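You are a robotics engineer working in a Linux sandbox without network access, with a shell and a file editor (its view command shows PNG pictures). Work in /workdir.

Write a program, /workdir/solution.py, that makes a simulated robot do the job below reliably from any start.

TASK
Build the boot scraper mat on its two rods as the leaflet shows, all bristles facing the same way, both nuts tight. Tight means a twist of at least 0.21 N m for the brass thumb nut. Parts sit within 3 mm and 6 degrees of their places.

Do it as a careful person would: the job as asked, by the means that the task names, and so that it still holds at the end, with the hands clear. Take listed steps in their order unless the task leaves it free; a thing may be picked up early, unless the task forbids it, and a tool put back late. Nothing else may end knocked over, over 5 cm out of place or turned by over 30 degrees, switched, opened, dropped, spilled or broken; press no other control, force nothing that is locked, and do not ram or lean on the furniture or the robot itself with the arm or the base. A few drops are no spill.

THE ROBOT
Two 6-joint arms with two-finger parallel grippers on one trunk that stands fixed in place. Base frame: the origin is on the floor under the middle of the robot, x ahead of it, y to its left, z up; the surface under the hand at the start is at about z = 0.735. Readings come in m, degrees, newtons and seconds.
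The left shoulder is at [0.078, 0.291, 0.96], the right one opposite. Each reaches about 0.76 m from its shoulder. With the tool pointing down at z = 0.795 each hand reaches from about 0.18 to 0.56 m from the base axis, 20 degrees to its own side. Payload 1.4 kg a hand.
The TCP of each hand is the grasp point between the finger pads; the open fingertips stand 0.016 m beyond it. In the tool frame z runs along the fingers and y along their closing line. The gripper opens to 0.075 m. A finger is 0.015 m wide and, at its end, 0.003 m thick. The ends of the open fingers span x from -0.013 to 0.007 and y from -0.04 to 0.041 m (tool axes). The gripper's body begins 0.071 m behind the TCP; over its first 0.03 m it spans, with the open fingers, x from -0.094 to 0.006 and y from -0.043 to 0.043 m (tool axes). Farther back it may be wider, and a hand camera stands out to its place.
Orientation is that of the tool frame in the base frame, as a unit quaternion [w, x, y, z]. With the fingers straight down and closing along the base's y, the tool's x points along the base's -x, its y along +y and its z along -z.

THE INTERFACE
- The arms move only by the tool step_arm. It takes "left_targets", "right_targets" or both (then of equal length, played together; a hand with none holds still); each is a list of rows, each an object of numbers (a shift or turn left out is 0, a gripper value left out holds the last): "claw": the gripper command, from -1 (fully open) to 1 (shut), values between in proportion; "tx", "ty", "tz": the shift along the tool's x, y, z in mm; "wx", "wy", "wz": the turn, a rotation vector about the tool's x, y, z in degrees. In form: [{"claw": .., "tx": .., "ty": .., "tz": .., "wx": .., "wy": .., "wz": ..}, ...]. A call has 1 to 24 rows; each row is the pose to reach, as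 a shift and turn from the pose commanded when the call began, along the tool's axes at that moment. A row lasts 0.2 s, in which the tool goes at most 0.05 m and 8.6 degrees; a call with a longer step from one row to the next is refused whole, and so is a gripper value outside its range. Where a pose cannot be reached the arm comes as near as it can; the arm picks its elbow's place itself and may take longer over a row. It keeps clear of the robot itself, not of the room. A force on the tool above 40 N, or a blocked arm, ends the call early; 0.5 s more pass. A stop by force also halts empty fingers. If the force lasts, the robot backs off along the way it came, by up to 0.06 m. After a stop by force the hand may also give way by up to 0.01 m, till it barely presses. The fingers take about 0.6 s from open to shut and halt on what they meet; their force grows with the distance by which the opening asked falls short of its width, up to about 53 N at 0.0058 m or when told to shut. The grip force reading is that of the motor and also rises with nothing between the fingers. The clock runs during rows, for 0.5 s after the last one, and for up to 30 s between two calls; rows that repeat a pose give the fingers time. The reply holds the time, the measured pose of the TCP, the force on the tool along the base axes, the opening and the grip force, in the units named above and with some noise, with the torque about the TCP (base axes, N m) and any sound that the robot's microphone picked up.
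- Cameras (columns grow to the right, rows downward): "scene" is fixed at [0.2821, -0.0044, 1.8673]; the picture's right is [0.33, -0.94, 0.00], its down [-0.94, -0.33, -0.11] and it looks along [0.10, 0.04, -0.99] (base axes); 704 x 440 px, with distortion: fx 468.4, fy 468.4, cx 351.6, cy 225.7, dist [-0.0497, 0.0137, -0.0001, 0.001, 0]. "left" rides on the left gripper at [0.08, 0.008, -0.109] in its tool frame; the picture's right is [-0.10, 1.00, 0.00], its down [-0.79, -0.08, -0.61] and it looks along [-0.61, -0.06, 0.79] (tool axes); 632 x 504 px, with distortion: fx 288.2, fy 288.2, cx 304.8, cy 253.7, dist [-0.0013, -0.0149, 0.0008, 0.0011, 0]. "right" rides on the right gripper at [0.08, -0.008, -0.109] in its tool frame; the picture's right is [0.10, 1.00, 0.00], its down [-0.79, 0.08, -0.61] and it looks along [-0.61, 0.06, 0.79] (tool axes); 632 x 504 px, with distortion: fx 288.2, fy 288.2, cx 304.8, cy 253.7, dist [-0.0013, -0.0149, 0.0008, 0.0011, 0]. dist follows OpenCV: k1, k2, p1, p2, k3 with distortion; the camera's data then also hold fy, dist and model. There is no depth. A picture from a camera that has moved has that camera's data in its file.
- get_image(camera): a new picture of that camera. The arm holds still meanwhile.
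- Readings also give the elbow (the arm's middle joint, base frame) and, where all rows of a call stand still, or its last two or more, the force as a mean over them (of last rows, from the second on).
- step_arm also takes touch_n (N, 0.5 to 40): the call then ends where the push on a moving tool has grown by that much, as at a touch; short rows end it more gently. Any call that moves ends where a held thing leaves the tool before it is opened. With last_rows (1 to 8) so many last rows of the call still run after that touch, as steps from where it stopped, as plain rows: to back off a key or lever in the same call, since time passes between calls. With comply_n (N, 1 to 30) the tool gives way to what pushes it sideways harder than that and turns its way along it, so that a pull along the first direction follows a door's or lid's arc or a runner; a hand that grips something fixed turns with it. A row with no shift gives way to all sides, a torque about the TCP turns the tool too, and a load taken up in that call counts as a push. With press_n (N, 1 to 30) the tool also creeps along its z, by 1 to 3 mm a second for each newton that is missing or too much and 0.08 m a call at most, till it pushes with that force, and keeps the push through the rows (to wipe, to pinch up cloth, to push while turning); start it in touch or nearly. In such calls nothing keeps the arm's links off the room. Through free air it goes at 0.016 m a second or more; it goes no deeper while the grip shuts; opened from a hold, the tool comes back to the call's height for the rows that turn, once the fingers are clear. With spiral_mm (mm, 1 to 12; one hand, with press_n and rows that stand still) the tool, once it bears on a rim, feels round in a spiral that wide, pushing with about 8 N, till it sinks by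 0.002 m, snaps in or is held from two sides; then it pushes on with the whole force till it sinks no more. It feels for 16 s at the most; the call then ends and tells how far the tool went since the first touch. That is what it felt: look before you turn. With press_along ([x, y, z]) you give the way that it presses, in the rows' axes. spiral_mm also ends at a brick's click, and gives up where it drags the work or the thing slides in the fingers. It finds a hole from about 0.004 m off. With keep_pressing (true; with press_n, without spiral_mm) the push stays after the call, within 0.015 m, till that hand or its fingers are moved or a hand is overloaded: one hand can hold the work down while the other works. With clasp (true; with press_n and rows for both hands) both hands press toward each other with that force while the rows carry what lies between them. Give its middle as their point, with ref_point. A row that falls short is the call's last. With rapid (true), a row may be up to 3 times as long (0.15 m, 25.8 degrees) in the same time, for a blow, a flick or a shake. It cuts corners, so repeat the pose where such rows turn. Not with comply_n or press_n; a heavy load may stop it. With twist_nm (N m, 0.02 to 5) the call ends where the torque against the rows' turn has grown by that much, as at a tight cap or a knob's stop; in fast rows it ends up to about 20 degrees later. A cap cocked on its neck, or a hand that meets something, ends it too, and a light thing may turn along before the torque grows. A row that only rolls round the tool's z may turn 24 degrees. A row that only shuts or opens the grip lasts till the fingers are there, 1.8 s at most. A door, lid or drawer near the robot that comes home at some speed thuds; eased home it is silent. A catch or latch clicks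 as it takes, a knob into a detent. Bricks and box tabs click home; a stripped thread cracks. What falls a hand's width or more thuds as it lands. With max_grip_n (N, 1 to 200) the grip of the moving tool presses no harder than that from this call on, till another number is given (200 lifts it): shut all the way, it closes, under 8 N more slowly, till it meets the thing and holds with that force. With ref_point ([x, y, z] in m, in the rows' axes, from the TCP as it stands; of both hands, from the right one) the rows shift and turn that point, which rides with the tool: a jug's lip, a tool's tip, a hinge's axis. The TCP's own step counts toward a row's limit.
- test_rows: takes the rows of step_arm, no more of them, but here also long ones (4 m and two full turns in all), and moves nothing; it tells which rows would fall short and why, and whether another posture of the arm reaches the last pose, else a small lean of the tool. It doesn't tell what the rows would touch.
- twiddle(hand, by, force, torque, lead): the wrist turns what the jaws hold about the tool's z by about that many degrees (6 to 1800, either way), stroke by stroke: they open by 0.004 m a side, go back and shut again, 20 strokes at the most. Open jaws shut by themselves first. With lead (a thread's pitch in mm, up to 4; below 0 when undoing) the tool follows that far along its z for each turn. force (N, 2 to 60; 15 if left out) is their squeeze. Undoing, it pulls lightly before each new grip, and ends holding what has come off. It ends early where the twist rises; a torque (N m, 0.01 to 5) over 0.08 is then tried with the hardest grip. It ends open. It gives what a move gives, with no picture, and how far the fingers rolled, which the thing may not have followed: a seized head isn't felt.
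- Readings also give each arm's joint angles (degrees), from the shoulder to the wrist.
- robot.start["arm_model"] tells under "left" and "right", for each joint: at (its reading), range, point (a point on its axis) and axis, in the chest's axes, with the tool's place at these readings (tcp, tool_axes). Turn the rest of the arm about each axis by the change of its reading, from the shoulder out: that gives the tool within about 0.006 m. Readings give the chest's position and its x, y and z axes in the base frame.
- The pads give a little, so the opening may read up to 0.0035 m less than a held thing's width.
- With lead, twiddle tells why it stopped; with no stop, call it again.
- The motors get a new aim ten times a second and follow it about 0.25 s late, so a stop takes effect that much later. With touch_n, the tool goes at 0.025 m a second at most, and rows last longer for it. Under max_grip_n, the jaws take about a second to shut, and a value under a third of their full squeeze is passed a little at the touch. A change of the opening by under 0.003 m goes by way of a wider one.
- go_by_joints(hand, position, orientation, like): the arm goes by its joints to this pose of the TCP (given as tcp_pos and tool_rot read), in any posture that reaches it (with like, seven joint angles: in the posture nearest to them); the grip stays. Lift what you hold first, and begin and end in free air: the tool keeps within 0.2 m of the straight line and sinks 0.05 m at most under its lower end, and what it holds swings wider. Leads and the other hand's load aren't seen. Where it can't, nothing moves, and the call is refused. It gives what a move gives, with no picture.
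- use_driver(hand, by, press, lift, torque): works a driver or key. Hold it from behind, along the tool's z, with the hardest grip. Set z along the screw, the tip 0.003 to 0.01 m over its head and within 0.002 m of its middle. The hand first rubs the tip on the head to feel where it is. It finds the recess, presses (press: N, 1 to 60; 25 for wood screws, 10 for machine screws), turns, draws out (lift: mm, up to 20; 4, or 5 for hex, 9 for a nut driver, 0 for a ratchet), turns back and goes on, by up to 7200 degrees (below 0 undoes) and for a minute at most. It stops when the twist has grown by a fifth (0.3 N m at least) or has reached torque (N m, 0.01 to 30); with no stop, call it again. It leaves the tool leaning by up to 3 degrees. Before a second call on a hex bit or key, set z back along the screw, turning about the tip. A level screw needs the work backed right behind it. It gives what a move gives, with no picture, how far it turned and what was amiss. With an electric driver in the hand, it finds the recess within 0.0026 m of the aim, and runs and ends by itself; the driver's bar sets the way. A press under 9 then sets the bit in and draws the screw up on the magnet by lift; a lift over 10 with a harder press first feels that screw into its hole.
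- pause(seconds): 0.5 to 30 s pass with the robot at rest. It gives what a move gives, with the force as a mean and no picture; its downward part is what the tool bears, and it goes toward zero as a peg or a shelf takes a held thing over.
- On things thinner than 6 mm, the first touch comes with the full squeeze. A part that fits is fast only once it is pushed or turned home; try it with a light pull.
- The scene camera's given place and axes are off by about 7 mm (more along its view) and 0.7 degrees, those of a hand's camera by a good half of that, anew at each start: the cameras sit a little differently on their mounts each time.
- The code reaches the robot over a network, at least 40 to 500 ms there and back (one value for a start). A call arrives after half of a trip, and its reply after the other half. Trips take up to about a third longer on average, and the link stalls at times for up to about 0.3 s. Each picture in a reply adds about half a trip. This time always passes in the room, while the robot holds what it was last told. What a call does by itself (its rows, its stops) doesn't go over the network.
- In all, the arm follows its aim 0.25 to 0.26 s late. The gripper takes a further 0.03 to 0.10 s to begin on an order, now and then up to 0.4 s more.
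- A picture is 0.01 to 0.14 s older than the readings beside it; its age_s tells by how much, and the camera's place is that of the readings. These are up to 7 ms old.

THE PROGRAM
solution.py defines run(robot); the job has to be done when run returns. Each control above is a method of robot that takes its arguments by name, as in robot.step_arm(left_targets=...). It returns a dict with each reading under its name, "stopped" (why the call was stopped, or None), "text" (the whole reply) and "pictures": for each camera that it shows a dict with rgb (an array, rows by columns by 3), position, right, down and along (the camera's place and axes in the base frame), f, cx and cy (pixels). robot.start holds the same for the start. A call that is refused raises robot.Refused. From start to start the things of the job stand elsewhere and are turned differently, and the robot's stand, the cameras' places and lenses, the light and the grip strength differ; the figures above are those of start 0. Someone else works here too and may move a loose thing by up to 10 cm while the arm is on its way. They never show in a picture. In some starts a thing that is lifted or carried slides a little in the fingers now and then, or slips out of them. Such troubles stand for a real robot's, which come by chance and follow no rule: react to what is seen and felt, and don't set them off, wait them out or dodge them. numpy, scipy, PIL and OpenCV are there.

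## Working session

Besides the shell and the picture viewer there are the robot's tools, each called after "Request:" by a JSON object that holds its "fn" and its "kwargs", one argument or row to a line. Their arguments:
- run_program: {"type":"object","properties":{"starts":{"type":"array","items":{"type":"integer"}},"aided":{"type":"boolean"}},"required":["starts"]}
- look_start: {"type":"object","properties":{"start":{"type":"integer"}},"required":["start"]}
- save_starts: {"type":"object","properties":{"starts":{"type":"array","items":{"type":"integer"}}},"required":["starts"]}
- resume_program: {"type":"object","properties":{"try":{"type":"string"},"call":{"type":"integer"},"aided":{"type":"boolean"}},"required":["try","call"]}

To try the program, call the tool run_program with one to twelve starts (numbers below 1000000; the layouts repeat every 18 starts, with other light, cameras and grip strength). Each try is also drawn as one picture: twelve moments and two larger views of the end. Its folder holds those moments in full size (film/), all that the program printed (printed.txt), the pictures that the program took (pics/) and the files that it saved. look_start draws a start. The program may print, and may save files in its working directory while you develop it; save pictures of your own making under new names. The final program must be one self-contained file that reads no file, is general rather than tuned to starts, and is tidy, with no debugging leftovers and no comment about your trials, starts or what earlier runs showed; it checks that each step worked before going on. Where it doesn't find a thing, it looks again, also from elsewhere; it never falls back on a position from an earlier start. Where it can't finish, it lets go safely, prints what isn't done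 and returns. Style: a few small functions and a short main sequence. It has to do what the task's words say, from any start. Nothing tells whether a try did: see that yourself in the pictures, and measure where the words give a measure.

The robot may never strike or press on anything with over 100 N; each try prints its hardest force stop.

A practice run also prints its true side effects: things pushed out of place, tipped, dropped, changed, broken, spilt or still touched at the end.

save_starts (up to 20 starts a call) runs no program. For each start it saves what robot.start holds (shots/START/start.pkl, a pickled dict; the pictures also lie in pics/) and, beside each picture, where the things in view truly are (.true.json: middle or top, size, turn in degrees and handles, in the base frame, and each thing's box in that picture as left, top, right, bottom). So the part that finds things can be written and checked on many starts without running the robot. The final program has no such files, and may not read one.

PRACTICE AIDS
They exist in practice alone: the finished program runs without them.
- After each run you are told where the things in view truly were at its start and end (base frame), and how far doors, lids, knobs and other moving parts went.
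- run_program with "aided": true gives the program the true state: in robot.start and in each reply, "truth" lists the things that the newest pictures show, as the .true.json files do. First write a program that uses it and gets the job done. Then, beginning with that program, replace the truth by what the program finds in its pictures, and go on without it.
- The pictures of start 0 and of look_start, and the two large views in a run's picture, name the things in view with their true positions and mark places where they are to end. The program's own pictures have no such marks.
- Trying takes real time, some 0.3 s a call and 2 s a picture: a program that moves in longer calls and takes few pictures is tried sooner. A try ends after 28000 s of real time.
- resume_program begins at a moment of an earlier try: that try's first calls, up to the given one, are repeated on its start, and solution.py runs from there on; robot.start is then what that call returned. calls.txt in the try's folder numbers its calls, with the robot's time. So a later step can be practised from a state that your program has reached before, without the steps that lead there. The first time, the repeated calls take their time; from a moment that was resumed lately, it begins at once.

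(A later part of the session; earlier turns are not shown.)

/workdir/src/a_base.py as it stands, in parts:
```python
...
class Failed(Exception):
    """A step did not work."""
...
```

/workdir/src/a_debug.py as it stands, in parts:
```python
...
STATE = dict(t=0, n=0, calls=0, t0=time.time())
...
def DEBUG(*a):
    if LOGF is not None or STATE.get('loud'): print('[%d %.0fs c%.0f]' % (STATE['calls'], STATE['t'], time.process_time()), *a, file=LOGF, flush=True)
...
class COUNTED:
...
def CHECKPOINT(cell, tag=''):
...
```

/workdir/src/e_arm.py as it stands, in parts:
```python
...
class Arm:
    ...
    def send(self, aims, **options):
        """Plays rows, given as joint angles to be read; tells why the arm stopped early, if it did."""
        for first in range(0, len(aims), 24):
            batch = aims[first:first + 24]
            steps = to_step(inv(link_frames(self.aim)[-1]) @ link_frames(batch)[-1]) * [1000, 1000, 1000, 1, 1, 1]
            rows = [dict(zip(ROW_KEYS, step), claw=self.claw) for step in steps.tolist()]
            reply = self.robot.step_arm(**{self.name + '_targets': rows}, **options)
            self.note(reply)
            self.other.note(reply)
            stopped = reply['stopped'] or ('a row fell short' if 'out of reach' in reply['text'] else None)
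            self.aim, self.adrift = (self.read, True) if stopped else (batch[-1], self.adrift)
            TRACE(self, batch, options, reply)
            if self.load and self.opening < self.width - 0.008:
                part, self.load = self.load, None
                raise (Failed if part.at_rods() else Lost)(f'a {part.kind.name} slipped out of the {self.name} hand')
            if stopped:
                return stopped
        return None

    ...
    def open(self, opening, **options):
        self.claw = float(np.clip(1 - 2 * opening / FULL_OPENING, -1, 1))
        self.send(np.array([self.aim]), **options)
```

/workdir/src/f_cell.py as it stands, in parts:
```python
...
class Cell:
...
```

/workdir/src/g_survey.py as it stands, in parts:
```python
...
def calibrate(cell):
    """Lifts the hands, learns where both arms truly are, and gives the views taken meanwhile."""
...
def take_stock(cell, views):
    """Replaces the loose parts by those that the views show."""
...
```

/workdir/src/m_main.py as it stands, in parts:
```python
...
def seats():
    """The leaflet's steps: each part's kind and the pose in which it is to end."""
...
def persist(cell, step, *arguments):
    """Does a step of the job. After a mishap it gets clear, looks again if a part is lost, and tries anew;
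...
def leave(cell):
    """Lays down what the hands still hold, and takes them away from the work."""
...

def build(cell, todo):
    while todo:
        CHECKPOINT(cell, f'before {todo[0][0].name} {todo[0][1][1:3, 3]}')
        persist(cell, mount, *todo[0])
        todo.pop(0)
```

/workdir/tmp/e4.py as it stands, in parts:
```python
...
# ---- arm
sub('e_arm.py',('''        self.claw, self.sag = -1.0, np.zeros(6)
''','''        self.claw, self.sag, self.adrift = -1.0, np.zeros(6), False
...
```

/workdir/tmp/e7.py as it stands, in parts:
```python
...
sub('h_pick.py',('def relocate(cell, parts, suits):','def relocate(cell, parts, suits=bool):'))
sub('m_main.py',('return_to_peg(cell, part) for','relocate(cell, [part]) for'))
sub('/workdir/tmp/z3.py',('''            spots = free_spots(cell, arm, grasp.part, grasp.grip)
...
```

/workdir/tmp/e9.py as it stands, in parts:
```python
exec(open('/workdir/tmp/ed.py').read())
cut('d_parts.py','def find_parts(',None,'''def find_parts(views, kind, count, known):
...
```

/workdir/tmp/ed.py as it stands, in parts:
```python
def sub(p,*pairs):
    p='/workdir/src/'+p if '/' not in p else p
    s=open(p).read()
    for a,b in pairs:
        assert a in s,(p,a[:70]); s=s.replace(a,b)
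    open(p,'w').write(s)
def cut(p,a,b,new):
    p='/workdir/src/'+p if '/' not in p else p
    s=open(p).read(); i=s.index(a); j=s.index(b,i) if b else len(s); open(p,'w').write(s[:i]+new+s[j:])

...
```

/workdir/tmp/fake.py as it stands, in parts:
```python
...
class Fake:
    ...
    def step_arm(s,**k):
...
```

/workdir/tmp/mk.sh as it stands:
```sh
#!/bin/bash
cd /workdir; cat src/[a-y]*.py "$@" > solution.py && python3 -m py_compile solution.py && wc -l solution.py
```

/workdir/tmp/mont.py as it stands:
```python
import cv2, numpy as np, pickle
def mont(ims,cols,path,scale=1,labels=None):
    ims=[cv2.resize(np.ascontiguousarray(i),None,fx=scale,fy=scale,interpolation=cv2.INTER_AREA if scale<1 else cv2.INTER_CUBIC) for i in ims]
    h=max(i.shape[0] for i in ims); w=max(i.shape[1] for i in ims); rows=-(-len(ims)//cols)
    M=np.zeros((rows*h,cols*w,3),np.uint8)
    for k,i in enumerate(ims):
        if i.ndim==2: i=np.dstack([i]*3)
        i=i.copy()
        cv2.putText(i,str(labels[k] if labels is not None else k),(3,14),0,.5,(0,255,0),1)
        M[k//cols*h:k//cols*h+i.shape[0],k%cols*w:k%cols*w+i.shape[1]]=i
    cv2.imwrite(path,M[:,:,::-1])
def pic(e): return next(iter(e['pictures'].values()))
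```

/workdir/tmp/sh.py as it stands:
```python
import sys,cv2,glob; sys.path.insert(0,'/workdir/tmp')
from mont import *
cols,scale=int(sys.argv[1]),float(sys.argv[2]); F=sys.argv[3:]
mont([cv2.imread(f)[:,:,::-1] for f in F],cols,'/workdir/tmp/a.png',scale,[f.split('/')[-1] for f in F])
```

```bash
cd /workdir && grep -v "washer 0\.[0-4]. 0\...* \[..\. ..\. \|spacer 0\.\|slat 0\.\|nut 0\.\|bar 0\.\|fix \|settle\|send\|show\|rods" runs/020_start37/debug.txt | cut -c1-200 | sed -n 1,200p
```

```text
[140 336s c25] washer 0.62 0.76 0.81 0.76 [48. 48. 48. 48.] [-114.5   28.2    0.1   -0.1   -0.    -0. ]
[140 336s c33] stock [('bristle bar', 3), ('slat', 3), ('spacer', 8), ('nut', 2), ('washer', 1)]
[140 336s c33] pick right washer 5.6 [-114.5   28.2    0.1   -0.1   -0.    -0. ] tool z [ 0. -0. -1.] 0.041999999999999996
[145 376s c34] lying washer 0.82 0.78 0.7 [48.] [-0.4  3.1  0.6 -0.1 -0.1 -0. ]
[147 380s c34] at grasp [-0.4  1.2 -1.3 -0.2  0.   0. ] dz 1.3
[148 382s c34] closed washer 0.0221 50.7
[151 387s c36] watch left 50 802 2.72 [-0.03  0.19  0.11] [  8.  24.  26.  41. -37.  27.]
[154 392s c37] held washer 0.94 [0.68 0.72] 0.68 [40. 35.] [-1.   2.7 -0.3  1.3  0.6 -0. ] sd [0.3 0.6 0.4 1.  1.5 0. ] tilt [ 0.8 -1.4]
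[154 392s c37] offset 2.7 [-1.4  2.3 20.3  1.5  0.5 -0. ]
[164 404s c39] held washer 0.87 [0.8  0.72] 0.7 [40. 35.] [-0.4 -1.5 -0.8 -0.6  0.7 -0. ] sd [0.2 0.3 0.4 0.9 1.3 0. ] tilt [0.7 1. ]
[164 404s c39] offset 3.6 [-2.3 -2.7 -4.4 -0.9  0.9  0. ]
[173 415s c40] held washer 0.88 [0.76 0.77] 0.74 [40. 34.] [-0.5  1.4  0.6 -0.3 -0.   0. ] sd [0.2 0.3 0.4 0.9 1.3 0. ] tilt [0.1 0.4]
[173 415s c40] offset 0.8 [-0.7  0.5 -0.2 -0.4  0.1  0. ]
[173 415s c40] entered [-0.7  0.5 -0.2 -0.4  0.1  0. ]
[176 420s c40] held washer 0.88 [0.95 0.69] 0.76 [40. 35.] [-0.9  0.9  0.8 -0.4 -0.1 -0. ] sd [0.2 0.4 0.4 0.9 1.3 0. ] tilt [0.  0.5]
[176 420s c40] dipped [-1.1  1.  -2.4 -0.5  0.1  0. ]
[181 426s c41] held washer 0.89 [0.78 0.71] 0.73 [40. 37.] [-0.4  0.4 -0.3  0.1  0.5  0. ] sd [0.2 0.3 0.4 1.  1.5 0. ] tilt [ 0.7 -0.3]
[181 426s c41] offset 2.3 [-1.4  1.8 -1.6  0.5  0.6 -0. ]
[190 436s c42] held washer 0.87 [0.76 0.7 ] 0.68 [40. 36.] [ 1.  -0.   0.3  0.2  0.2 -0. ] sd [0.2 0.3 0.4 0.9 1.2 0. ] tilt [0.4 0.1]
[190 436s c42] offset 0.5 [ 0.2 -0.5 -0.4 -0.   0.4  0. ]
[190 436s c42] entered [ 0.2 -0.5 -0.4 -0.   0.4  0. ]
[193 441s c45] held washer 0.85 [0.79 0.6 ] 0.68 [38. 34.] [ 1.  -1.4  0.3 -0.1  0.2  0. ] sd [0.2 0.4 0.4 1.  1.4 0. ] tilt [-0.3 -0. ]
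[193 441s c45] dipped [ 2.6 -0.9 -2.4 -0.  -0.3 -0. ]
[196 446s c47] held washer 0.88 [0.77 0.68] 0.7 [39. 33.] [ 0.4  0.6  0.3 -0.3  0.5  0. ] sd [0.2 0.3 0.4 1.1 1.6 0. ] tilt [0.7 0.6]
[196 446s c47] offset 1.6 [ 1.3  0.9 -0.4 -0.4  0.8  0. ]
[206 459s c48] held washer 0.87 [0.77 0.74] 0.73 [39. 33.] [-0.3 -0.1 -0.1  0.6 -0.2  0. ] sd [0.2 0.3 0.4 0.9 1.3 0. ] tilt [-0.1 -0.9]
[206 459s c48] offset 2.0 [ 0.4  1.9  3.6  0.9 -0.3  0. ]
[214 468s c49] held washer 0.9 [0.8  0.74] 0.74 [39. 34.] [-1.3  0.6 -0.3 -0.3 -0.5  0. ] sd [0.2 0.3 0.4 1.  1.3 0. ] tilt [-0.6  0.1]
[214 468s c49] offset 0.5 [-0.5  0.2  0.1 -0.2 -0.5 -0. ]
[214 468s c49] entered [-0.5  0.2  0.1 -0.2 -0.5 -0. ]
[217 472s c50] held washer 0.87 [0.93 0.86] 0.88 [40. 35.] [-0.1  0.6  0.1 -0.3  0.   0. ] sd [0.2 0.3 0.4 0.9 1.4 0. ] tilt [-0.2 -0.2]
[217 472s c50] dipped [ 0.1  0.8 -5.2  0.2 -0.3  0. ]
[218 478s c50] put down [-155.  142.   12.    0.    0.   10.] [-0.1  0.6  0.5  0.  -0.3  0.1]
[220 482s c50] pick left washer 8.2 [-155.2  142.5   12.     0.     0.    10.1] tool z [ 0. -0. -1.] 0.041999999999999996
[225 496s c51] lying washer 0.55 0.92 0.82 [52.] [-0.2 -1.4  1.9 -0.1 -0.   0. ]
[226 499s c51] at grasp [-0.1 -1.2  0.3  0.  -0.   0.1] dz -0.3
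[227 501s c51] closed washer 0.0222 50.4
[231 510s c51] put down [-115.    18.     5.     0.     0.    10.1] [ 0.  -0.5  0.4 -0.4  0.1  0.2]
[233 514s c51] pick right washer 5.5 [-114.9   17.5    0.     0.     0.    10.3] tool z [-0.  0. -1.] 0.041999999999999996
[239 531s c52] lying washer 0.84 0.84 0.75 [48.] [ 1.7  2.4  1.   0.   0.1 -0. ]
[242 536s c52] at grasp [-1.3 -1.6 -0.1  0.3 -0.2 -0.2] dz 0.1
[243 537s c52] closed washer 0.0216 51.4
[247 548s c53] watch left 57 854 2.71 [-0.01  0.21  0.04] [ 11.  38.  21.  75. -57. 101.]
[250 555s c55] held washer 0.83 [0.86 0.74] 0.76 [36. 26.] [-2.1  3.  -1.3  1.7  0.5 -0. ] sd [0.3 0.3 0.3 0.9 1.6 0. ] tilt [-1.2  1.8]
[250 555s c55] offset 4.3 [-3.2  2.8 19.7  1.9  0.9 -0. ]
[255 562s c56] held washer 0.9 [0.87 0.63] 0.68 [38. 31.] [ 2.1 -1.3 -0.1 -1.2  0.3  0. ] sd [0.3 0.3 0.3 0.9 1.1 0. ] tilt [ 0.  -1.5]
[255 562s c56] offset 2.7 [ 1.9 -2.   0.6 -1.5  0.2  0. ]
[262 570s c57] held washer 0.86 [0.86 0.61] 0.66 [36. 27.] [-1.5  0.1  0.9 -0.2 -0.1  0. ] sd [0.3 0.3 0.3 0.9 1.2 0. ] tilt [ 0.2 -0.1]
[262 570s c57] offset 0.9 [-0.8  0.4  1.7 -0.1 -0.2 -0. ]
[262 570s c57] entered [-0.8  0.4  1.7 -0.1 -0.2 -0. ]
[265 575s c58] held washer 0.9 [0.81 0.7 ] 0.73 [36. 26.] [-0.5  0.7  0.2 -0.9  0.1  0. ] sd [0.3 0.3 0.4 0.9 1.3 0. ] tilt [ 0.  -1.1]
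[265 575s c58] dipped [-0.5  0.5 -6.1 -1.1  0.2  0. ]
[267 584s c58] put down [-155.  142.   12.   -0.   -0. -170.] [-0.6  0.3  0.5 -1.1  0.2  0.1]
[269 588s c58] pick left washer 8.2 [-154.4  141.8   12.    -0.    -0.  -169.9] tool z [ 0.  0. -1.] 0.041999999999999996
[275 603s c60] lying washer 0.71 0.69 0.64 [51.] [-0.7  0.4 -1.9  0.1 -0.1 -0. ]
[276 607s c60] at grasp [-0.4  0.1  0.9  0.3  0.  -0.1] dz -0.9
[277 609s c60] closed washer 0.0223 50.9
[281 618s c60] put down [-115.     8.     5.    -0.    -0.  -169.9] [ 1.6 -0.6  2.2  0.1  0.1 -0. ]
[283 623s c60] pick left washer 5.5 [-116.6    8.3    0.    -0.    -0.  -169.9] tool z [ 0.  0. -1.] 0.041999999999999996
[287 628s c60] lying washer 0.94 0.9 0.75 [48.] [-0.3 -0.4  0.8 -0.   0.   0. ]
[289 632s c60] at grasp [ 0.7 -0.3  1.   0.1  0.1 -0. ] dz -1.0
[290 634s c60] closed washer 0.022 50.7
[292 640s c60] pick left washer 7.8 [-116.5    7.5   69.6   -0.4    0.3 -170. ] tool z [-0.  0. -1.] 0.041999999999999996
[294 642s c60] anchor left [ 0.02 -0.01  0.14 -0.24 -0.05 -0.03] None
[298 652s c62] lying washer 0.54 0.33 0.29 [48.] [ 6.9  9.6  2.6 -0.  -0.  -0. ]
```

```bash
cd /workdir && cat > tmp/e1.py <<'EOF'
exec(open('/workdir/tmp/ed.py').read())
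cut('m_main.py','def build(cell, todo):',None,'')
s=open('/workdir/src/m_main.py').read().rstrip()+'\n'; open('/workdir/src/m_main.py','w').write(s)
sub('e_arm.py',('''            reply = self.robot.step_arm(**{self.name + '_targets': rows}, **options)
''','''            try:
                reply = self.robot.step_arm(**{self.name + '_targets': rows}, **options)
            except self.robot.Refused as refusal:
                raise Failed(f'a move was refused: {refusal}') from refusal
'''))
EOF
python3 tmp/e1.py; cat > tmp/z1.py <<'EOF'


def run(robot):
    cell, todo = Cell(COUNTED(robot)), list(seats())
    try:
        take_stock(cell, calibrate(cell))
        persist(cell, rescue_small_parts)
        while todo:
            CHECKPOINT(cell, f'before {todo[0][0].name} {todo[0][1][1:3, 3]}')
            persist(cell, mount, *todo[0])
            todo.pop(0)
    except Failed as failure:
        print(f'Not done: {failure}. Still to be mounted:', ', '.join(kind.name for kind, _ in todo))
    leave(cell)
    DEBUG('end'); print('end', STATE['calls'], round(STATE['t']), round(time.time() - STATE['t0']))
EOF
cat tmp/t14.py tmp/fake.py | head -150
```

```text
# whole job on a kinematic stand-in
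from fake import *
import dev, traceback
NUTS=pickle.load(open('tmp/nuts.pkl','rb'))
STATE["loud"]=False; dev.FRICTION[:]=0
def run_fake(s,verbose=False):
    cell=fake_cell(s); cell.keep_out=[]; robot=cell.robot
    cell.parts+=[Part(NUT,resting(NUT,shift(*p))) for p in NUTS[s]]
    for a in cell.arms: a.view=View(robot.start['pictures'][a.name],np.eye(4),np.full(3,140.))
    def snap(self,arm): return arm.view.but(pose=arm.tool@arm.model.mount,balls=np.vstack([*arm.balls(),*arm.other.balls()]))
    Cell.snap=snap; Cell.look=snap
    dev.seeming_pose=lambda c,a,p:p.pose
    dev.measure_held=lambda *a:None
    def close(arm,part,width,gently=False):
        robot.held[arm.name]=width; arm.open(0); arm.load,arm.hold,arm.width=part,inv(arm.tool)@part.pose,arm.opening; return True
    dev.close_on=close
    def found(cell,part,seat): watch(cell,min(cell.arms, key=lambda arm: norm((arm.tool - seat)[:3, 3])),part,seat); return True
    dev.find_on_rods=found; count=[0]
    def tw(a,s): count[0]+=1; return 0.02*(count[0]%30)
    dev.twist=tw
    log=[]
    def dbg(*a):
        if verbose: print(*a)
        if a[0]=='pick': log.append('%s%s%.0f'%(a[1][0].upper(),a[2][:2],a[3]))
        if a[0]=='put down': log.append('PUT')
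        if a[0]=='lowered': log.append('d%.0f'%(a[1]*1e3))
        if a[0]=='meeting': log.append('n%d'%a[5])
        if a[0]=='strokes': log.append('s%s%d'%(a[1][0],7.5*a[2]-7.5))
    dev.DEBUG=dbg
    for a in cell.arms: a.follow(a.joints+[0,-10,0,0,0,0])
    todo=list(seats())
    if os.environ.get('NUTS'):
        cell.parts=[p for p in cell.parts if p.kind is NUT]
        for k,seat in todo[:-2]:
            p=Part(k,seat); p.placed=True; cell.parts.append(p)
        todo=todo[-2:]
    rescue_small_parts(cell); log.append('|')
    for kind,seat in todo:
        for k in range(4):
            try: mount(cell,kind,seat); break
            except Failed as e:
                log.append('<<%s>>'%e)
                if verbose: traceback.print_exc()
        else: break
        log.append('|')
    print(s,np.round(TR[s][:2],2),'t%.0f n%d'%(robot.t,robot.n),' '.join(log).replace(' |','|'),flush=True)
    return cell
if __name__=='__main__':
    for s in map(int,sys.argv[1:]): run_fake(s,len(sys.argv)==2)
from dev import *
TR=pickle.load(open('tmp/truth.pkl','rb'))
class Fake:
    """kinematic stand-in: the arm is where it is told"""
    def __init__(s,start):
        s.Refused=KeyError; s.start=pickle.load(open(f'shots/{start}/start.pkl','rb')); s.pose={h:read_pose(s.start,h) for h in('left','right')}; s.w={'left':.075,'right':.075}; s.t=0; s.n=0; s.held={'left':0,'right':0}
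    def reply(s):
        r={'stopped':None,'text':'','t':s.t}
        for h,T in s.pose.items(): r.update({h+'_tcp_pos':T[:3,3],h+'_tool_rot':np.roll(Rotation.from_matrix(T[:3,:3]).as_quat(),1),h+'_grip_width':s.w[h],h+'_contact_force':[0,0,0]})
        return r
    def step_arm(s,**k):
        for h in s.pose:
            rows=k.get(h+'_targets')
            if rows:
                assert len(rows)<=24
                P=to_pose([[0]*6]+[[r[x]/(1e3 if x[0]=='t' else 1) for x in ROW_KEYS] for r in rows]); d=to_step(inv(P[:-1])@P[1:])
                assert norm(d[:,:3],axis=1).max()<.05 and norm(d[:,3:],axis=1).max()<8.6,d
                s.pose[h]=s.pose[h]@P[-1]; s.w[h]=max(.0375*(1-rows[-1]['claw']),s.held[h]); s.t+=.2*len(rows)+.6; s.n+=1
        return s.reply()
def fake_cell(start):
    robot=Fake(start); cell=Cell(robot); x0,y0,ts=TR[start]
    for a in cell.arms: a.model.fixture=shift(x0,y0,.747); a.model.place_robot()
    K={'bar':BAR,'slat':SLAT,'spacer':SPACER,'washer':WASHER}
    for t in ts:
        k=K[t['name'].split()[-1]]; T=shift(t['centre'][0]-x0,t['centre'][1]-y0)@turn(2,t['yaw']+90)@shift(.005*(k is BAR))
        cell.parts.append(Part(k,resting(k,T)))
    return cell
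```

```bash
cd /workdir && (OMP_NUM_THREADS=1 timeout 560 python3 tmp/t14.py 2 8 > tmp/o1.txt 2>&1 &  OMP_NUM_THREADS=1 timeout 560 python3 tmp/t14.py 6 16 > tmp/o2.txt 2>&1; wait); cat tmp/o1.txt tmp/o2.txt; tmp/mk.sh tmp/z1.py
```

```text
2 [ 0.53 -0.04] t1072 n459 Lsp8 PUT Rsp8 PUT Rsp3 PUT| Lbr8 n40 d60| Lsp8 d82| Rsp8 d82| Rsl8 n36 d7| Lsp8 d46| Rsp8 d46| Lbr8 n40 d14| Lsp8 d14| Rsp8 d14| Rsl8 n40 d0| Lsp8 d7| Rsp8 d7| Lbr8 n40 d6| Rsl2 n14 d16| Rwa8 d4| Rwa8 d4| Lnu8 d-3 sl120| Rnu8 d-3 sr120|
8 [ 0.58 -0.04] t1046 n459 Lsp8 PUT Rsp8 PUT Rnu6 PUT Rsp4 PUT| Lbr8 n40 d38| Lsp8 d82| Rsp8 d82| Rsl8 n40 d7| Lsp8 d46| Rsp8 d46| Lbr8 n40 d7| Lsp8 d14| Rsp8 d14| Rsl8 n40 d0| Lsp8 d7| Rsp8 d7| Lbr7 n40 d18| Rsl8 n40 d16| Lwa8 d4| Rwa8 d4| Lnu8 d-3 sl97| Rnu8 d-3 sr112|
6 [ 0.53 -0.08] t1054 n456 Rnu8 PUT Rsp7 PUT Rsp6 PUT| Lbr8 n40 d128| Lsp8 d82| Rsp8 d82| Rsl8 n40 d0| Lsp8 d46| Rsp8 d46| Lbr8 n40 d58| Lsp8 d14| Rsp8 d14| Rsl8 n35 d0| Lsp8 d7| Rsp8 d7| Lbr8 n40 d6| Rsl7 n24 d16| Lwa8 d4| Rwa8 d4| Lnu8 d-3 sl112| Rnu8 d-3 sr120|
16 [ 0.48 -0.04] t1089 n476 Rnu8 PUT Lsp8 PUT Lsp8 PUT Lsp8 PUT Lsp8 PUT| Lbr8 n31 d113| Rsp8 d82| Rsp8 d82| Rsl8 n25 d14| Lsp8 d46| Rsp8 d46| Lbr8 n31 d36| Lsp8 d14| Rsp8 d14| Rsl8 n35 d0| Lsp8 d7| Rsp8 d7| Lbr8 n34 d36| Rsl7 n9 d16| Lwa8 d4| Rwa8 d4| Lnu8 d-3 sl120| Rnu8 d-3 sr120|
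2061 solution.py
```

```bash
cd /workdir && tail -n 16 solution.py && ls -t runs | head -3 && pgrep -af python | head
```

```text
            cell.park(arm)


def run(robot):
    cell, todo = Cell(COUNTED(robot)), list(seats())
    try:
        take_stock(cell, calibrate(cell))
        persist(cell, rescue_small_parts)
        while todo:
            CHECKPOINT(cell, f'before {todo[0][0].name} {todo[0][1][1:3, 3]}')
            persist(cell, mount, *todo[0])
            todo.pop(0)
    except Failed as failure:
        print(f'Not done: {failure}. Still to be mounted:', ', '.join(kind.name for kind, _ in todo))
    leave(cell)
    DEBUG('end'); print('end', STATE['calls'], round(STATE['t']), round(time.time() - STATE['t0']))
020_start37
019_start37
018_start37
```

Request:
{"fn": "run_program", "kwargs": {
  "starts": [56,57,60,61,62,64,66,70,71]
}}

```text
start 56: the program ran to its end; ended at 2501 s after 1132 calls; force stops 0; side effects: none; picture: runs/021_start56/film.png
truly, at the start (base frame, m): coir bristle bar middle [0.491, 0.174, 0.758], turned 0.0 degrees; black spacer middle [0.349, -0.151, 0.755], turned -58.0 degrees; black spacer middle [0.427, -0.131, 0.755], turned -126.0 degrees; dark wooden slat middle [0.492, -0.245, 0.756], turned 0.0 degrees; black spacer middle [0.571, 0.042, 0.755], turned 93.0 degrees; black spacer middle [0.399, -0.012, 0.755], turned -95.0 degrees; coir bristle bar middle [0.491, 0.251, 0.758], turned 0.0 degrees; black spacer middle [0.586, -0.03, 0.755], turned 48.0 degrees; black spacer middle [0.328, -0.011, 0.755], turned -142.0 degrees; dark wooden slat middle [0.492, -0.315, 0.756], turned 0.0 degrees; black spacer middle [0.57, -0.174, 0.755], turned -85.0 degrees; black spacer middle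 [0.42, -0.055, 0.755], turned 95.0 degrees; coir bristle bar middle [0.504, 0.427, 0.754], turned 66.0 degrees; dark wooden slat middle [0.469, -0.461, 0.751], turned 174.0 degrees; wide washer middle [0.371, 0.107, 0.76], turned 90.0 degrees; wide washer middle [0.436, 0.107, 0.76], turned 90.0 degrees
truly, at the end (base frame, m): coir bristle bar middle [0.522, -0.034, 0.847], turned -90.0 degrees; black spacer middle [0.527, -0.13, 0.795], turned -125.0 degrees; dark wooden slat middle [0.526, -0.034, 0.883], turned 90.0 degrees; black spacer middle [0.526, -0.129, 0.866], turned 19.0 degrees; coir bristle bar middle [0.521, -0.035, 0.919], turned -90.0 degrees; black spacer middle [0.526, -0.129, 0.829], turned 79.0 degrees; black spacer middle [0.526, -0.129, 0.9], turned 148.0 degrees; dark wooden slat middle [0.527, -0.035, 0.812], turned 90.0 degrees; coir bristle bar middle [0.522, -0.035, 0.776], turned -90.0 degrees; dark wooden slat middle [0.526, -0.035, 0.939], turned 90.0 degrees; wide washer middle [0.526, -0.13, 0.949], turned 83.0 degrees; brass thumb nut middle [0.526, -0.13, 0.958], turned -125.0 degrees; brass thumb nut middle [0.527, 0.06, 0.958], turned -15.0 degrees
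68 168 a spacer was not grasped
end 1132 2501 5802

start 57: the program ran to its end; ended at 2715 s after 1589 calls; force stops 0; side effects: none; picture: runs/021_start57/film.png
truly, at the start (base frame, m): coir bristle bar middle [0.541, 0.174, 0.758], turned 0.0 degrees; black spacer middle [0.446, -0.065, 0.755], turned -91.0 degrees; black spacer middle [0.373, -0.223, 0.755], turned 81.0 degrees; dark wooden slat middle [0.541, -0.245, 0.756], turned 0.0 degrees; black spacer middle [0.636, -0.153, 0.755], turned -32.0 degrees; black spacer middle [0.477, -0.129, 0.755], turned -167.0 degrees; coir bristle bar middle [0.504, 0.268, 0.758], turned -178.0 degrees; black spacer middle [0.387, -0.075, 0.755], turned 30.0 degrees; black spacer middle [0.379, 0.105, 0.755], turned 101.0 degrees; dark wooden slat middle [0.541, -0.315, 0.756], turned 0.0 degrees; black spacer middle [0.641, 0.119, 0.755], turned -147.0 degrees; black spacer middle [0.632, -0.103, 0.755], turned -95.0 degrees; coir bristle bar middle [0.519, 0.38, 0.755], turned -162.0 degrees; dark wooden slat middle [0.542, -0.474, 0.753], turned 59.0 degrees; wide washer middle [0.421, 0.107, 0.76], turned 90.0 degrees; wide washer middle [0.486, 0.107, 0.76], turned 90.0 degrees
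truly, at the end (base frame, m): coir bristle bar middle [0.572, -0.035, 0.776], turned -90.0 degrees; black spacer middle [0.575, -0.129, 0.9], turned 43.0 degrees; dark wooden slat middle [0.577, -0.034, 0.812], turned 90.0 degrees; black spacer middle [0.577, -0.129, 0.795], turned 140.0 degrees; coir bristle bar middle [0.572, -0.034, 0.847], turned -90.0 degrees; black spacer middle [0.576, -0.129, 0.866], turned 44.0 degrees; dark wooden slat middle [0.576, -0.034, 0.883], turned -90.0 degrees; black spacer middle [0.576, -0.129, 0.829], turned -25.0 degrees; coir bristle bar middle [0.571, -0.034, 0.919], turned -90.0 degrees; dark wooden slat middle [0.576, -0.035, 0.939], turned 90.0 degrees; wide washer middle [0.575, -0.13, 0.949], turned 17.0 degrees; wide washer middle [0.576, 0.06, 0.949], turned 37.0 degrees; brass thumb nut middle [0.577, 0.06, 0.958], turned -66.0 degrees; brass thumb nut middle [0.576, -0.13, 0.958], turned -165.0 degrees
41 99 a spacer slipped out of the right hand
461 861 the other hand did not get hold of the bristle bar
560 979 the bristle bar does not go onto its rod
632 1049 the bristle bar does not go onto its rod
769 1272 the spacer is not seen in the hand
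end 1589 2714 7402

start 60: the program ran to its end; ended at 2049 s after 1178 calls; force stops 0; side effects: none; picture: runs/021_start60/film.png
truly, at the start (base frame, m): coir bristle bar middle [0.491, 0.124, 0.758], turned 0.0 degrees; black spacer middle [0.586, -0.014, 0.755], turned 36.0 degrees; black spacer middle [0.325, 0.196, 0.755], turned -142.0 degrees; dark wooden slat middle [0.491, -0.295, 0.756], turned 0.0 degrees; black spacer middle [0.344, -0.057, 0.755], turned 108.0 degrees; black spacer middle [0.325, -0.363, 0.755], turned 104.0 degrees; coir bristle bar middle [0.491, 0.201, 0.758], turned 0.0 degrees; black spacer middle [0.43, -0.207, 0.755], turned -142.0 degrees; black spacer middle [0.388, 0.016, 0.755], turned 34.0 degrees; dark wooden slat middle [0.491, -0.365, 0.756], turned 0.0 degrees; black spacer middle [0.591, -0.18, 0.755], turned -92.0 degrees; black spacer middle [0.416, -0.103, 0.755], turned -115.0 degrees; coir bristle bar middle [0.491, 0.278, 0.758], turned 0.0 degrees; dark wooden slat middle [0.529, -0.498, 0.754], turned -24.0 degrees; wide washer middle [0.371, 0.057, 0.76], turned 90.0 degrees; wide washer middle [0.436, 0.057, 0.76], turned 90.0 degrees
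truly, at the end (base frame, m): coir bristle bar middle [0.522, -0.086, 0.92], turned -90.0 degrees; black spacer middle [0.527, -0.181, 0.901], turned -153.0 degrees; dark wooden slat middle [0.527, -0.085, 0.812], turned 90.0 degrees; black spacer middle [0.527, -0.18, 0.867], turned 81.0 degrees; coir bristle bar middle [0.522, -0.085, 0.776], turned -90.0 degrees; dark wooden slat middle [0.527, -0.084, 0.884], turned 90.0 degrees; black spacer middle [0.527, -0.18, 0.829], turned 70.0 degrees; black spacer middle [0.526, -0.18, 0.795], turned 175.0 degrees; coir bristle bar middle [0.522, -0.084, 0.848], turned -90.0 degrees; dark wooden slat middle [0.527, -0.086, 0.94], turned 90.0 degrees; wide washer middle [0.526, -0.18, 0.949], turned 81.0 degrees; wide washer middle [0.527, 0.009, 0.949], turned 148.0 degrees; brass thumb nut middle [0.526, -0.18, 0.958], turned -14.0 degrees; brass thumb nut middle [0.527, 0.01, 0.958], turned -61.0 degrees
end 1178 2049 5040

start 61: the program ran to its end; ended at 2308 s after 1175 calls; force stops 0; side effects: none; picture: runs/021_start61/film.png
truly, at the start (base frame, m): coir bristle bar middle [0.342, 0.124, 0.758], turned 0.0 degrees; black spacer middle [0.244, -0.154, 0.755], turned -6.0 degrees; black spacer middle [0.181, -0.154, 0.755], turned -38.0 degrees; dark wooden slat middle [0.341, -0.295, 0.756], turned 0.0 degrees; black spacer middle [0.29, -0.151, 0.755], turned -168.0 degrees; black spacer middle [0.431, -0.115, 0.755], turned 78.0 degrees; coir bristle bar middle [0.342, 0.201, 0.758], turned 0.0 degrees; black spacer middle [0.246, -0.1, 0.755], turned 160.0 degrees; black spacer middle [0.208, -0.236, 0.755], turned 136.0 degrees; dark wooden slat middle [0.341, -0.365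, 0.756], turned 0.0 degrees; black spacer middle [0.287, -0.053, 0.755], turned -112.0 degrees; black spacer middle [0.177, -0.078, 0.755], turned -157.0 degrees; coir bristle bar middle [0.313, 0.328, 0.756], turned 155.0 degrees; dark wooden slat middle [0.341, -0.435, 0.756], turned 0.0 degrees; wide washer middle [0.222, 0.057, 0.76], turned 90.0 degrees; wide washer middle [0.287, 0.057, 0.76], turned 90.0 degrees
truly, at the end (base frame, m): coir bristle bar middle [0.372, -0.084, 0.776], turned -90.0 degrees; dark wooden slat middle [0.377, -0.084, 0.884], turned 90.0 degrees; coir bristle bar middle [0.371, -0.085, 0.848], turned -90.0 degrees; black spacer middle [0.376, -0.18, 0.867], turned 78.0 degrees; dark wooden slat middle [0.376, -0.084, 0.812], turned 90.0 degrees; black spacer middle [0.376, -0.18, 0.795], turned -164.0 degrees; coir bristle bar middle [0.372, -0.084, 0.919], turned -90.0 degrees; dark wooden slat middle [0.377, -0.086, 0.939], turned -91.0 degrees; wide washer middle [0.376, -0.18, 0.949], turned 128.0 degrees; brass thumb nut middle [0.377, 0.01, 0.958], turned -116.0 degrees; brass thumb nut middle [0.376, -0.18, 0.958], turned -64.0 degrees; iron weight middle [0.52, 0.395, 0.758], turned 90.0 degrees
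140 295 a spacer is not where it was
end 1175 2308 5089

start 62: the program crashed; ended at 2170 s after 1163 calls; force stops 0; side effects: none; picture: runs/021_start62/film.png
truly, at the start (base frame, m): coir bristle bar middle [0.541, 0.174, 0.758], turned 0.0 degrees; black spacer middle [0.421, 0.025, 0.755], turned -158.0 degrees; black spacer middle [0.378, 0.02, 0.755], turned 11.0 degrees; dark wooden slat middle [0.542, -0.245, 0.756], turned 0.0 degrees; black spacer middle [0.422, -0.063, 0.755], turned 90.0 degrees; black spacer middle [0.5, -0.171, 0.755], turned -18.0 degrees; coir bristle bar middle [0.541, 0.251, 0.758], turned 0.0 degrees; black spacer middle [0.632, -0.138, 0.755], turned -75.0 degrees; black spacer middle [0.529, 0.066, 0.755], turned 24.0 degrees; dark wooden slat middle [0.542, -0.315, 0.756], turned 0.0 degrees; black spacer middle [0.507, -0.069, 0.755], turned 130.0 degrees; black spacer middle [0.532, 0.108, 0.755], turned -171.0 degrees; coir bristle bar middle [0.516, 0.403, 0.753], turned 156.0 degrees; dark wooden slat middle [0.542, -0.385, 0.756], turned 0.0 degrees; wide washer middle [0.421, 0.107, 0.76], turned 90.0 degrees; wide washer middle [0.486, 0.107, 0.76], turned 90.0 degrees
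truly, at the end (base frame, m): coir bristle bar middle [0.572, -0.035, 0.848], turned -90.0 degrees; black spacer middle [0.577, -0.13, 0.901], turned -35.0 degrees; dark wooden slat middle [0.576, -0.034, 0.94], turned -90.0 degrees; black spacer middle [0.577, -0.13, 0.867], turned 47.0 degrees; black spacer middle [0.577, -0.13, 0.795], turned -22.0 degrees; coir bristle bar middle [0.572, -0.035, 0.776], turned -90.0 degrees; black spacer middle [0.577, -0.13, 0.829], turned -97.0 degrees; dark wooden slat middle [0.576, -0.034, 0.812], turned 90.0 degrees; coir bristle bar middle [0.572, -0.035, 0.92], turned -90.0 degrees; dark wooden slat middle [0.577, -0.036, 0.884], turned 90.0 degrees; wide washer middle [0.522, 0.034, 0.748], turned 88.0 degrees; wide washer middle [0.577, 0.061, 0.95], turned 160.0 degrees; brass thumb nut middle [0.414, -0.143, 0.755], turned 176.0 degrees; brass thumb nut middle [0.484, -0.03, 0.755], turned 60.0 degrees; iron weight middle [0.72, 0.445, 0.758], turned 90.0 degrees; blue parting plate middle [0.71, 0.605, 0.746], turned -90.0 degrees
  r = _umath_linalg.det(a, signature=signature)
Traceback (most recent call last):
  File "solution.py", line 2056, in run
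    persist(cell, mount, *todo[0])
    ~~~~~~~^^^^^^^^^^^^^^^^^^^^^^^
  File "solution.py", line 2028, in persist
    restock(cell)
    ~~~~~~~^^^^^^
  File "solution.py", line 2009, in restock
    take_stock(cell, survey(cell))
    ~~~~~~~~~~^^^^^^^^^^^^^^^^^^^^
  File "solution.py", line 1290, in take_stock
    views = list(views)
  File "solution.py", line 1270, in survey
    yield from cell.look_down(arm, np.array([x, y * arm.model.side, z]))
  File "solution.py", line 1231, in look_down
    self.travel(arm, goal)
    ~~~~~~~~~~~^^^^^^^^^^^
  File "solution.py", line 1139, in travel
    self.drive(arm, path, settle)
    ~~~~~~~~~~^^^^^^^^^^^^^^^^^^^
  File "solution.py", line 1144, in drive
    stopped = arm.settle(path, 0.003) if settle else arm.follow(path)
                                                     ~~~~~~~~~~^^^^^^
  File "solution.py", line 992, in follow
    reads = np.vstack([self.read, paced([self.read, *self.model.reading(waypoints)], metres, degrees)])
                                  ~~~~~^^^^^^^^^^^^^^^^^^^^^^^^^^^^^^^^^^^^^^^^^^^^^^^^^^^^^^^^^^^^^^
  File "solution.py", line 904, in paced
    steps = to_step(inv(tools[:-1]) @ tools[1:])
  File "solution.py", line 56, in to_step
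    turns = Rotation.from_matrix(pose[..., :3, :3].reshape(-1, 3, 3)).as_rotvec(degrees=True)
            ~~~~~~~~~~~~~~~~~~~~^^^^^^^^^^^^^^^^^^^^^^^^^^^^^^^^^^^^^
  File "scipy/spatial/transform/_rotation.pyx", line 1159, in scipy.spatial.transform._rotation.Rotation.from_matrix
numpy.linalg.LinAlgError: SVD did not converge

start 64: the program ran to its end; ended at 2256 s after 1077 calls; force stops 0; side effects: none; picture: runs/021_start64/film.png
truly, at the start (base frame, m): coir bristle bar middle [0.413, 0.165, 0.758], turned 1.0 degrees; black spacer middle [0.478, 0.031, 0.755], turned 34.0 degrees; black spacer middle [0.483, -0.056, 0.755], turned -169.0 degrees; dark wooden slat middle [0.391, -0.245, 0.756], turned 0.0 degrees; black spacer middle [0.482, 0.095, 0.755], turned -110.0 degrees; black spacer middle [0.306, -0.089, 0.755], turned -154.0 degrees; coir bristle bar middle [0.391, 0.251, 0.758], turned 0.0 degrees; black spacer middle [0.226, -0.123, 0.755], turned 59.0 degrees; black spacer middle [0.366, -0.112, 0.755], turned 24.0 degrees; dark wooden slat middle [0.391, -0.315, 0.756], turned 0.0 degrees; black spacer middle [0.224, 0.022, 0.755], turned 60.0 degrees; black spacer middle [0.226, -0.276, 0.755], turned -166.0 degrees; coir bristle bar middle [0.391, 0.328, 0.758], turned 0.0 degrees; dark wooden slat middle [0.366, -0.449, 0.754], turned -161.0 degrees; wide washer middle [0.272, 0.107, 0.76], turned 90.0 degrees; wide washer middle [0.336, 0.107, 0.76], turned 90.0 degrees
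truly, at the end (base frame, m): coir bristle bar middle [0.421, -0.035, 0.776], turned -90.0 degrees; dark wooden slat middle [0.426, -0.035, 0.883], turned 90.0 degrees; coir bristle bar middle [0.422, -0.035, 0.848], turned -90.0 degrees; dark wooden slat middle [0.427, -0.035, 0.812], turned 90.0 degrees; coir bristle bar middle [0.421, -0.036, 0.919], turned -90.0 degrees; dark wooden slat middle [0.426, -0.036, 0.939], turned -90.0 degrees; wide washer middle [0.426, -0.13, 0.949], turned 162.0 degrees; brass thumb nut middle [0.426, -0.13, 0.958], turned 55.0 degrees; brass thumb nut middle [0.427, 0.06, 0.958], turned 178.0 degrees
78 187 a spacer is not where it was
end 1077 2256 5407

start 66: the program ran to its end; ended at 64 s after 14 calls; force stops 0; side effects: none; picture: runs/021_start66/film.png
truly, at the start (base frame, m): coir bristle bar middle [0.391, 0.074, 0.758], turned 0.0 degrees; black spacer middle [0.235, -0.061, 0.755], turned -144.0 degrees; black spacer middle [0.485, -0.077, 0.755], turned 111.0 degrees; dark wooden slat middle [0.391, -0.345, 0.756], turned 0.0 degrees; black spacer middle [0.313, -0.068, 0.755], turned 145.0 degrees; black spacer middle [0.477, -0.191, 0.755], turned 179.0 degrees; coir bristle bar middle [0.391, 0.151, 0.758], turned 0.0 degrees; black spacer middle [0.338, -0.173, 0.755], turned -49.0 degrees; black spacer middle [0.228, 0.083, 0.755], turned 176.0 degrees; dark wooden slat middle [0.391, -0.415, 0.756], turned 0.0 degrees; black spacer middle [0.277, -0.209, 0.755], turned -24.0 degrees; black spacer middle [0.226, -0.414, 0.755], turned 4.0 degrees; coir bristle bar middle [0.425, 0.244, 0.758], turned 173.0 degrees; dark wooden slat middle [0.376, -0.579, 0.752], turned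 31.0 degrees; wide washer middle [0.272, 0.007, 0.76], turned 90.0 degrees; wide washer middle [0.337, 0.007, 0.76], turned 90.0 degrees
truly, at the end (base frame, m): coir bristle bar middle [0.391, 0.074, 0.758], turned 0.0 degrees; black spacer middle [0.235, -0.061, 0.755], turned -144.0 degrees; black spacer middle [0.485, -0.077, 0.755], turned 111.0 degrees; dark wooden slat middle [0.391, -0.345, 0.756], turned 0.0 degrees; black spacer middle [0.313, -0.068, 0.755], turned 145.0 degrees; black spacer middle [0.477, -0.191, 0.755], turned 179.0 degrees; coir bristle bar middle [0.391, 0.151, 0.758], turned 0.0 degrees; black spacer middle [0.338, -0.173, 0.755], turned -49.0 degrees; black spacer middle [0.228, 0.083, 0.755], turned 176.0 degrees; dark wooden slat middle [0.391, -0.415, 0.756], turned 0.0 degrees; black spacer middle [0.277, -0.209, 0.755], turned -24.0 degrees; black spacer middle [0.226, -0.414, 0.755], turned 4.0 degrees; coir bristle bar middle [0.425, 0.244, 0.758], turned 173.0 degrees; dark wooden slat middle [0.376, -0.579, 0.752], turned 31.0 degrees; wide washer middle [0.272, 0.007, 0.76], turned 90.0 degrees; wide washer middle [0.337, 0.007, 0.76], turned 90.0 degrees
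Not done: the base slat with its rods was not found. Still to be mounted: bristle bar, spacer, spacer, slat, spacer, spacer, bristle bar, spacer, spacer, slat, spacer, spacer, bristle bar, slat, washer, washer, nut, nut
end 14 64 126

start 70: the program ran to its end; ended at 2308 s after 1207 calls; force stops 1, the hardest at 40 N; side effects: none; picture: runs/021_start70/film.png
truly, at the start (base frame, m): coir bristle bar middle [0.441, 0.174, 0.758], turned 0.0 degrees; black spacer middle [0.474, 0.305, 0.755], turned 40.0 degrees; black spacer middle [0.427, -0.116, 0.755], turned -4.0 degrees; dark wooden slat middle [0.441, -0.245, 0.756], turned 0.0 degrees; black spacer middle [0.427, -0.057, 0.755], turned -52.0 degrees; black spacer middle [0.279, 0.181, 0.755], turned 179.0 degrees; coir bristle bar middle [0.441, 0.251, 0.758], turned 0.0 degrees; black spacer middle [0.539, -0.186, 0.755], turned -26.0 degrees; black spacer middle [0.538, -0.052, 0.755], turned 52.0 degrees; dark wooden slat middle [0.441, -0.315, 0.756], turned 0.0 degrees; black spacer middle [0.428, 0.094, 0.755], turned -24.0 degrees; black spacer middle [0.297, -0.039, 0.755], turned -54.0 degrees; coir bristle bar middle [0.436, 0.41, 0.746], turned -177.0 degrees; dark wooden slat middle [0.426, -0.466, 0.752], turned 159.0 degrees; wide washer middle [0.321, 0.107, 0.76], turned 90.0 degrees; wide washer middle [0.386, 0.107, 0.76], turned 90.0 degrees
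truly, at the end (base frame, m): coir bristle bar middle [0.473, -0.035, 0.776], turned -90.0 degrees; black spacer middle [0.477, 0.06, 0.866], turned 19.0 degrees; dark wooden slat middle [0.477, -0.036, 0.812], turned 90.0 degrees; coir bristle bar middle [0.472, -0.034, 0.848], turned -90.0 degrees; black spacer middle [0.476, -0.13, 0.829], turned 56.0 degrees; dark wooden slat middle [0.477, -0.034, 0.883], turned 90.0 degrees; black spacer middle [0.477, -0.13, 0.795], turned -6.0 degrees; black spacer middle [0.476, -0.13, 0.866], turned -100.0 degrees; coir bristle bar middle [0.471, -0.036, 0.919], turned -90.0 degrees; dark wooden slat middle [0.476, -0.036, 0.939], turned -90.0 degrees; wide washer middle [0.476, -0.13, 0.949], turned 122.0 degrees; wide washer middle [0.476, 0.059, 0.949], turned 99.0 degrees; brass thumb nut middle [0.476, -0.13, 0.958], turned 168.0 degrees; brass thumb nut middle [0.477, 0.06, 0.958], turned -67.0 degrees
136 293 the right arm was stopped: stopped in row 18 (right hand): the arm was blocked; the commanded pose is now the measured one
138 297 the right arm was stopped: stopped in row 3 (right hand): the held thing left the tool; the commanded pose is now the measured one
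660 1252 no free way for the right arm
861 1599 a nut slipped out of the right hand
end 1207 2308 5166

start 71: the program ran to its end; ended at 1982 s after 1089 calls; force stops 0; side effects: none; picture: runs/021_start71/film.png
truly, at the start (base frame, m): coir bristle bar middle [0.542, 0.224, 0.758], turned 0.0 degrees; black spacer middle [0.631, 0.013, 0.755], turned -160.0 degrees; black spacer middle [0.489, 0.105, 0.755], turned 117.0 degrees; dark wooden slat middle [0.542, -0.195, 0.756], turned 0.0 degrees; black spacer middle [0.636, 0.061, 0.755], turned 172.0 degrees; black spacer middle [0.418, -0.318, 0.755], turned -102.0 degrees; coir bristle bar middle [0.542, 0.301, 0.758], turned 0.0 degrees; black spacer middle [0.401, 0.094, 0.755], turned 169.0 degrees; black spacer middle [0.515, 0.051, 0.755], turned -156.0 degrees; dark wooden slat middle [0.542, -0.265, 0.756], turned 0.0 degrees; black spacer middle [0.487, -0.013, 0.755], turned 90.0 degrees; black spacer middle [0.398, -0.147, 0.755], turned 28.0 degrees; coir bristle bar middle [0.538, 0.452, 0.746], turned -179.0 degrees; dark wooden slat middle [0.57, -0.41, 0.752], turned 15.0 degrees; wide washer middle [0.422, 0.157, 0.76], turned 90.0 degrees; wide washer middle [0.487, 0.157, 0.76], turned 90.0 degrees
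truly, at the end (base frame, m): coir bristle bar middle [0.572, 0.015, 0.847], turned -90.0 degrees; dark wooden slat middle [0.576, 0.015, 0.812], turned 90.0 degrees; coir bristle bar middle [0.572, 0.015, 0.776], turned -90.0 degrees; dark wooden slat middle [0.576, 0.015, 0.883], turned 90.0 degrees; black spacer middle [0.576, -0.08, 0.795], turned 91.0 degrees; coir bristle bar middle [0.571, 0.015, 0.919], turned -90.0 degrees; dark wooden slat middle [0.576, 0.016, 0.939], turned 90.0 degrees; wide washer middle [0.576, -0.08, 0.949], turned 99.0 degrees; brass thumb nut middle [0.576, -0.08, 0.958], turned 62.0 degrees; brass thumb nut middle [0.577, 0.11, 0.958], turned 40.0 degrees
end 1089 1982 5335
```

```bash
cd /workdir; cp -r src src_run021; cat runs/021_start66/debug.txt | cut -c1-200; ls runs/021_start66 runs/021_start66/pics; python3 tmp/sh.py 3 1 runs/021_start66/pics/*left.png runs/021_start66/pics/*right.png
```

```text
[1 1s c0]    send l 4  err [ 0.7  0.2 -3.9] F [0.7, -0.4, -0.7] M [-0.05, 0.01, 0.01] w 0.0754 
[2 3s c0]    send r 4  err [ 0.4  0.8 -1.4] F [1.4, 0.3, 0.7] M [-0.02, 0.02, -0.01] w 0.0748 
[3 4s c0]    send l 1  err [0.2 0.  0. ] F [-0.5, 0.0, 0.0] M [-0.02, 0.01, 0.03] w 0.0754 
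[4 4s c9] fixture left 0.42 0.49 [423.] [-52.4 -90.5 -24.7  -0.5   3.9  -3. ]
[4 4s c11] fixture left 0.34 0.38 [381.] [ -57.  -168.   -24.8    2.5    5.7   -1.2]
[4 4s c12] fixture left 0.25 0.28 [407.] [  1.2 182.1  17.6  -4.3  -1.4  -3.6]
[5 17s c12]    send l 5  err [-0.8  1.7  0.1] F [0.0, 0.0, -0.2] M [0.0, 0.02, -0.01] w 0.0754 
[6 17s c21] fixture left 0.59 0.52 [406.] [-46.5 -88.3 -21.7   5.8   5.1   1. ]
[6 17s c23] fixture left 0.34 0.17 [394.] [ -48.4 -176.3  -17.8    0.1    4.    -0.1]
[6 17s c24] fixture left 0.32 0.36 [418.] [ -35.  -150.3  -43.9    8.7    3.4    3.9]
[7 32s c24]    send l 8  err [ 0.7 -0.5 -2.6] F [0.7, -0.4, 0.9] M [-0.01, -0.02, 0.02] w 0.0754 
[8 32s c32] fixture left 0.42 0.38 [181.] [ -61.8 -122.   -11.    -0.5    4.8   -0.5]
[8 32s c33] fixture left 0.3 0.29 [237.] [-62.3 -70.1   2.6  -3.   -0.3  -2.8]
[8 32s c35] fixture left 0.43 0.28 [178.] [ -66.9 -107.3   13.6   -2.6    1.8    0.1]
[9 44s c35]    send l 10  err [ 0.1  1.9 -0.6] F [0.2, 1.4, -0.1] M [-0.02, -0.03, -0.02] w 0.0754 
[10 44s c43] fixture left 0.57 0.44 [330.] [-38.5 -75.8 -16.    0.2   4.6  -6. ]
[10 44s c45] fixture left 0.34 0.32 [286.] [ -43.  -223.2   24.8   -1.1   -2.9   17.1]
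[10 44s c46] fixture left 0.23 0.22 [297.] [-162.5 -355.9   -5.3    0.2    1.1    8.9]
[11 60s c46]    send l 13  err [-1.2  0.2 -2.5] F [0.6, -0.3, 0.6] M [0.0, 0.0, 0.0] w 0.0754 
[13 62s c47]    send l 6  err [0.1 0.7 0.4] F [0.1, -0.9, -0.1] M [-0.01, 0.01, 0.02] w 0.0754 
[14 64s c47]    send r 11  err [-0.6  2.2  0.8] F [0.5, -0.6, 0.1] M [-0.01, 0.02, -0.03] w 0.0748 
[14 64s c47] end
runs/021_start66:
calls.txt
debug.txt
film
film.png
pics
printed.txt
sends.pkl
solution.py

runs/021_start66/pics:
000_left.json
000_left.png
000_right.json
000_right.png
000_scene.json
000_scene.png
004_left.json
004_left.png
007_left.json
007_left.png
010_left.json
010_left.png
013_left.json
013_left.png
016_left.json
016_left.png
```

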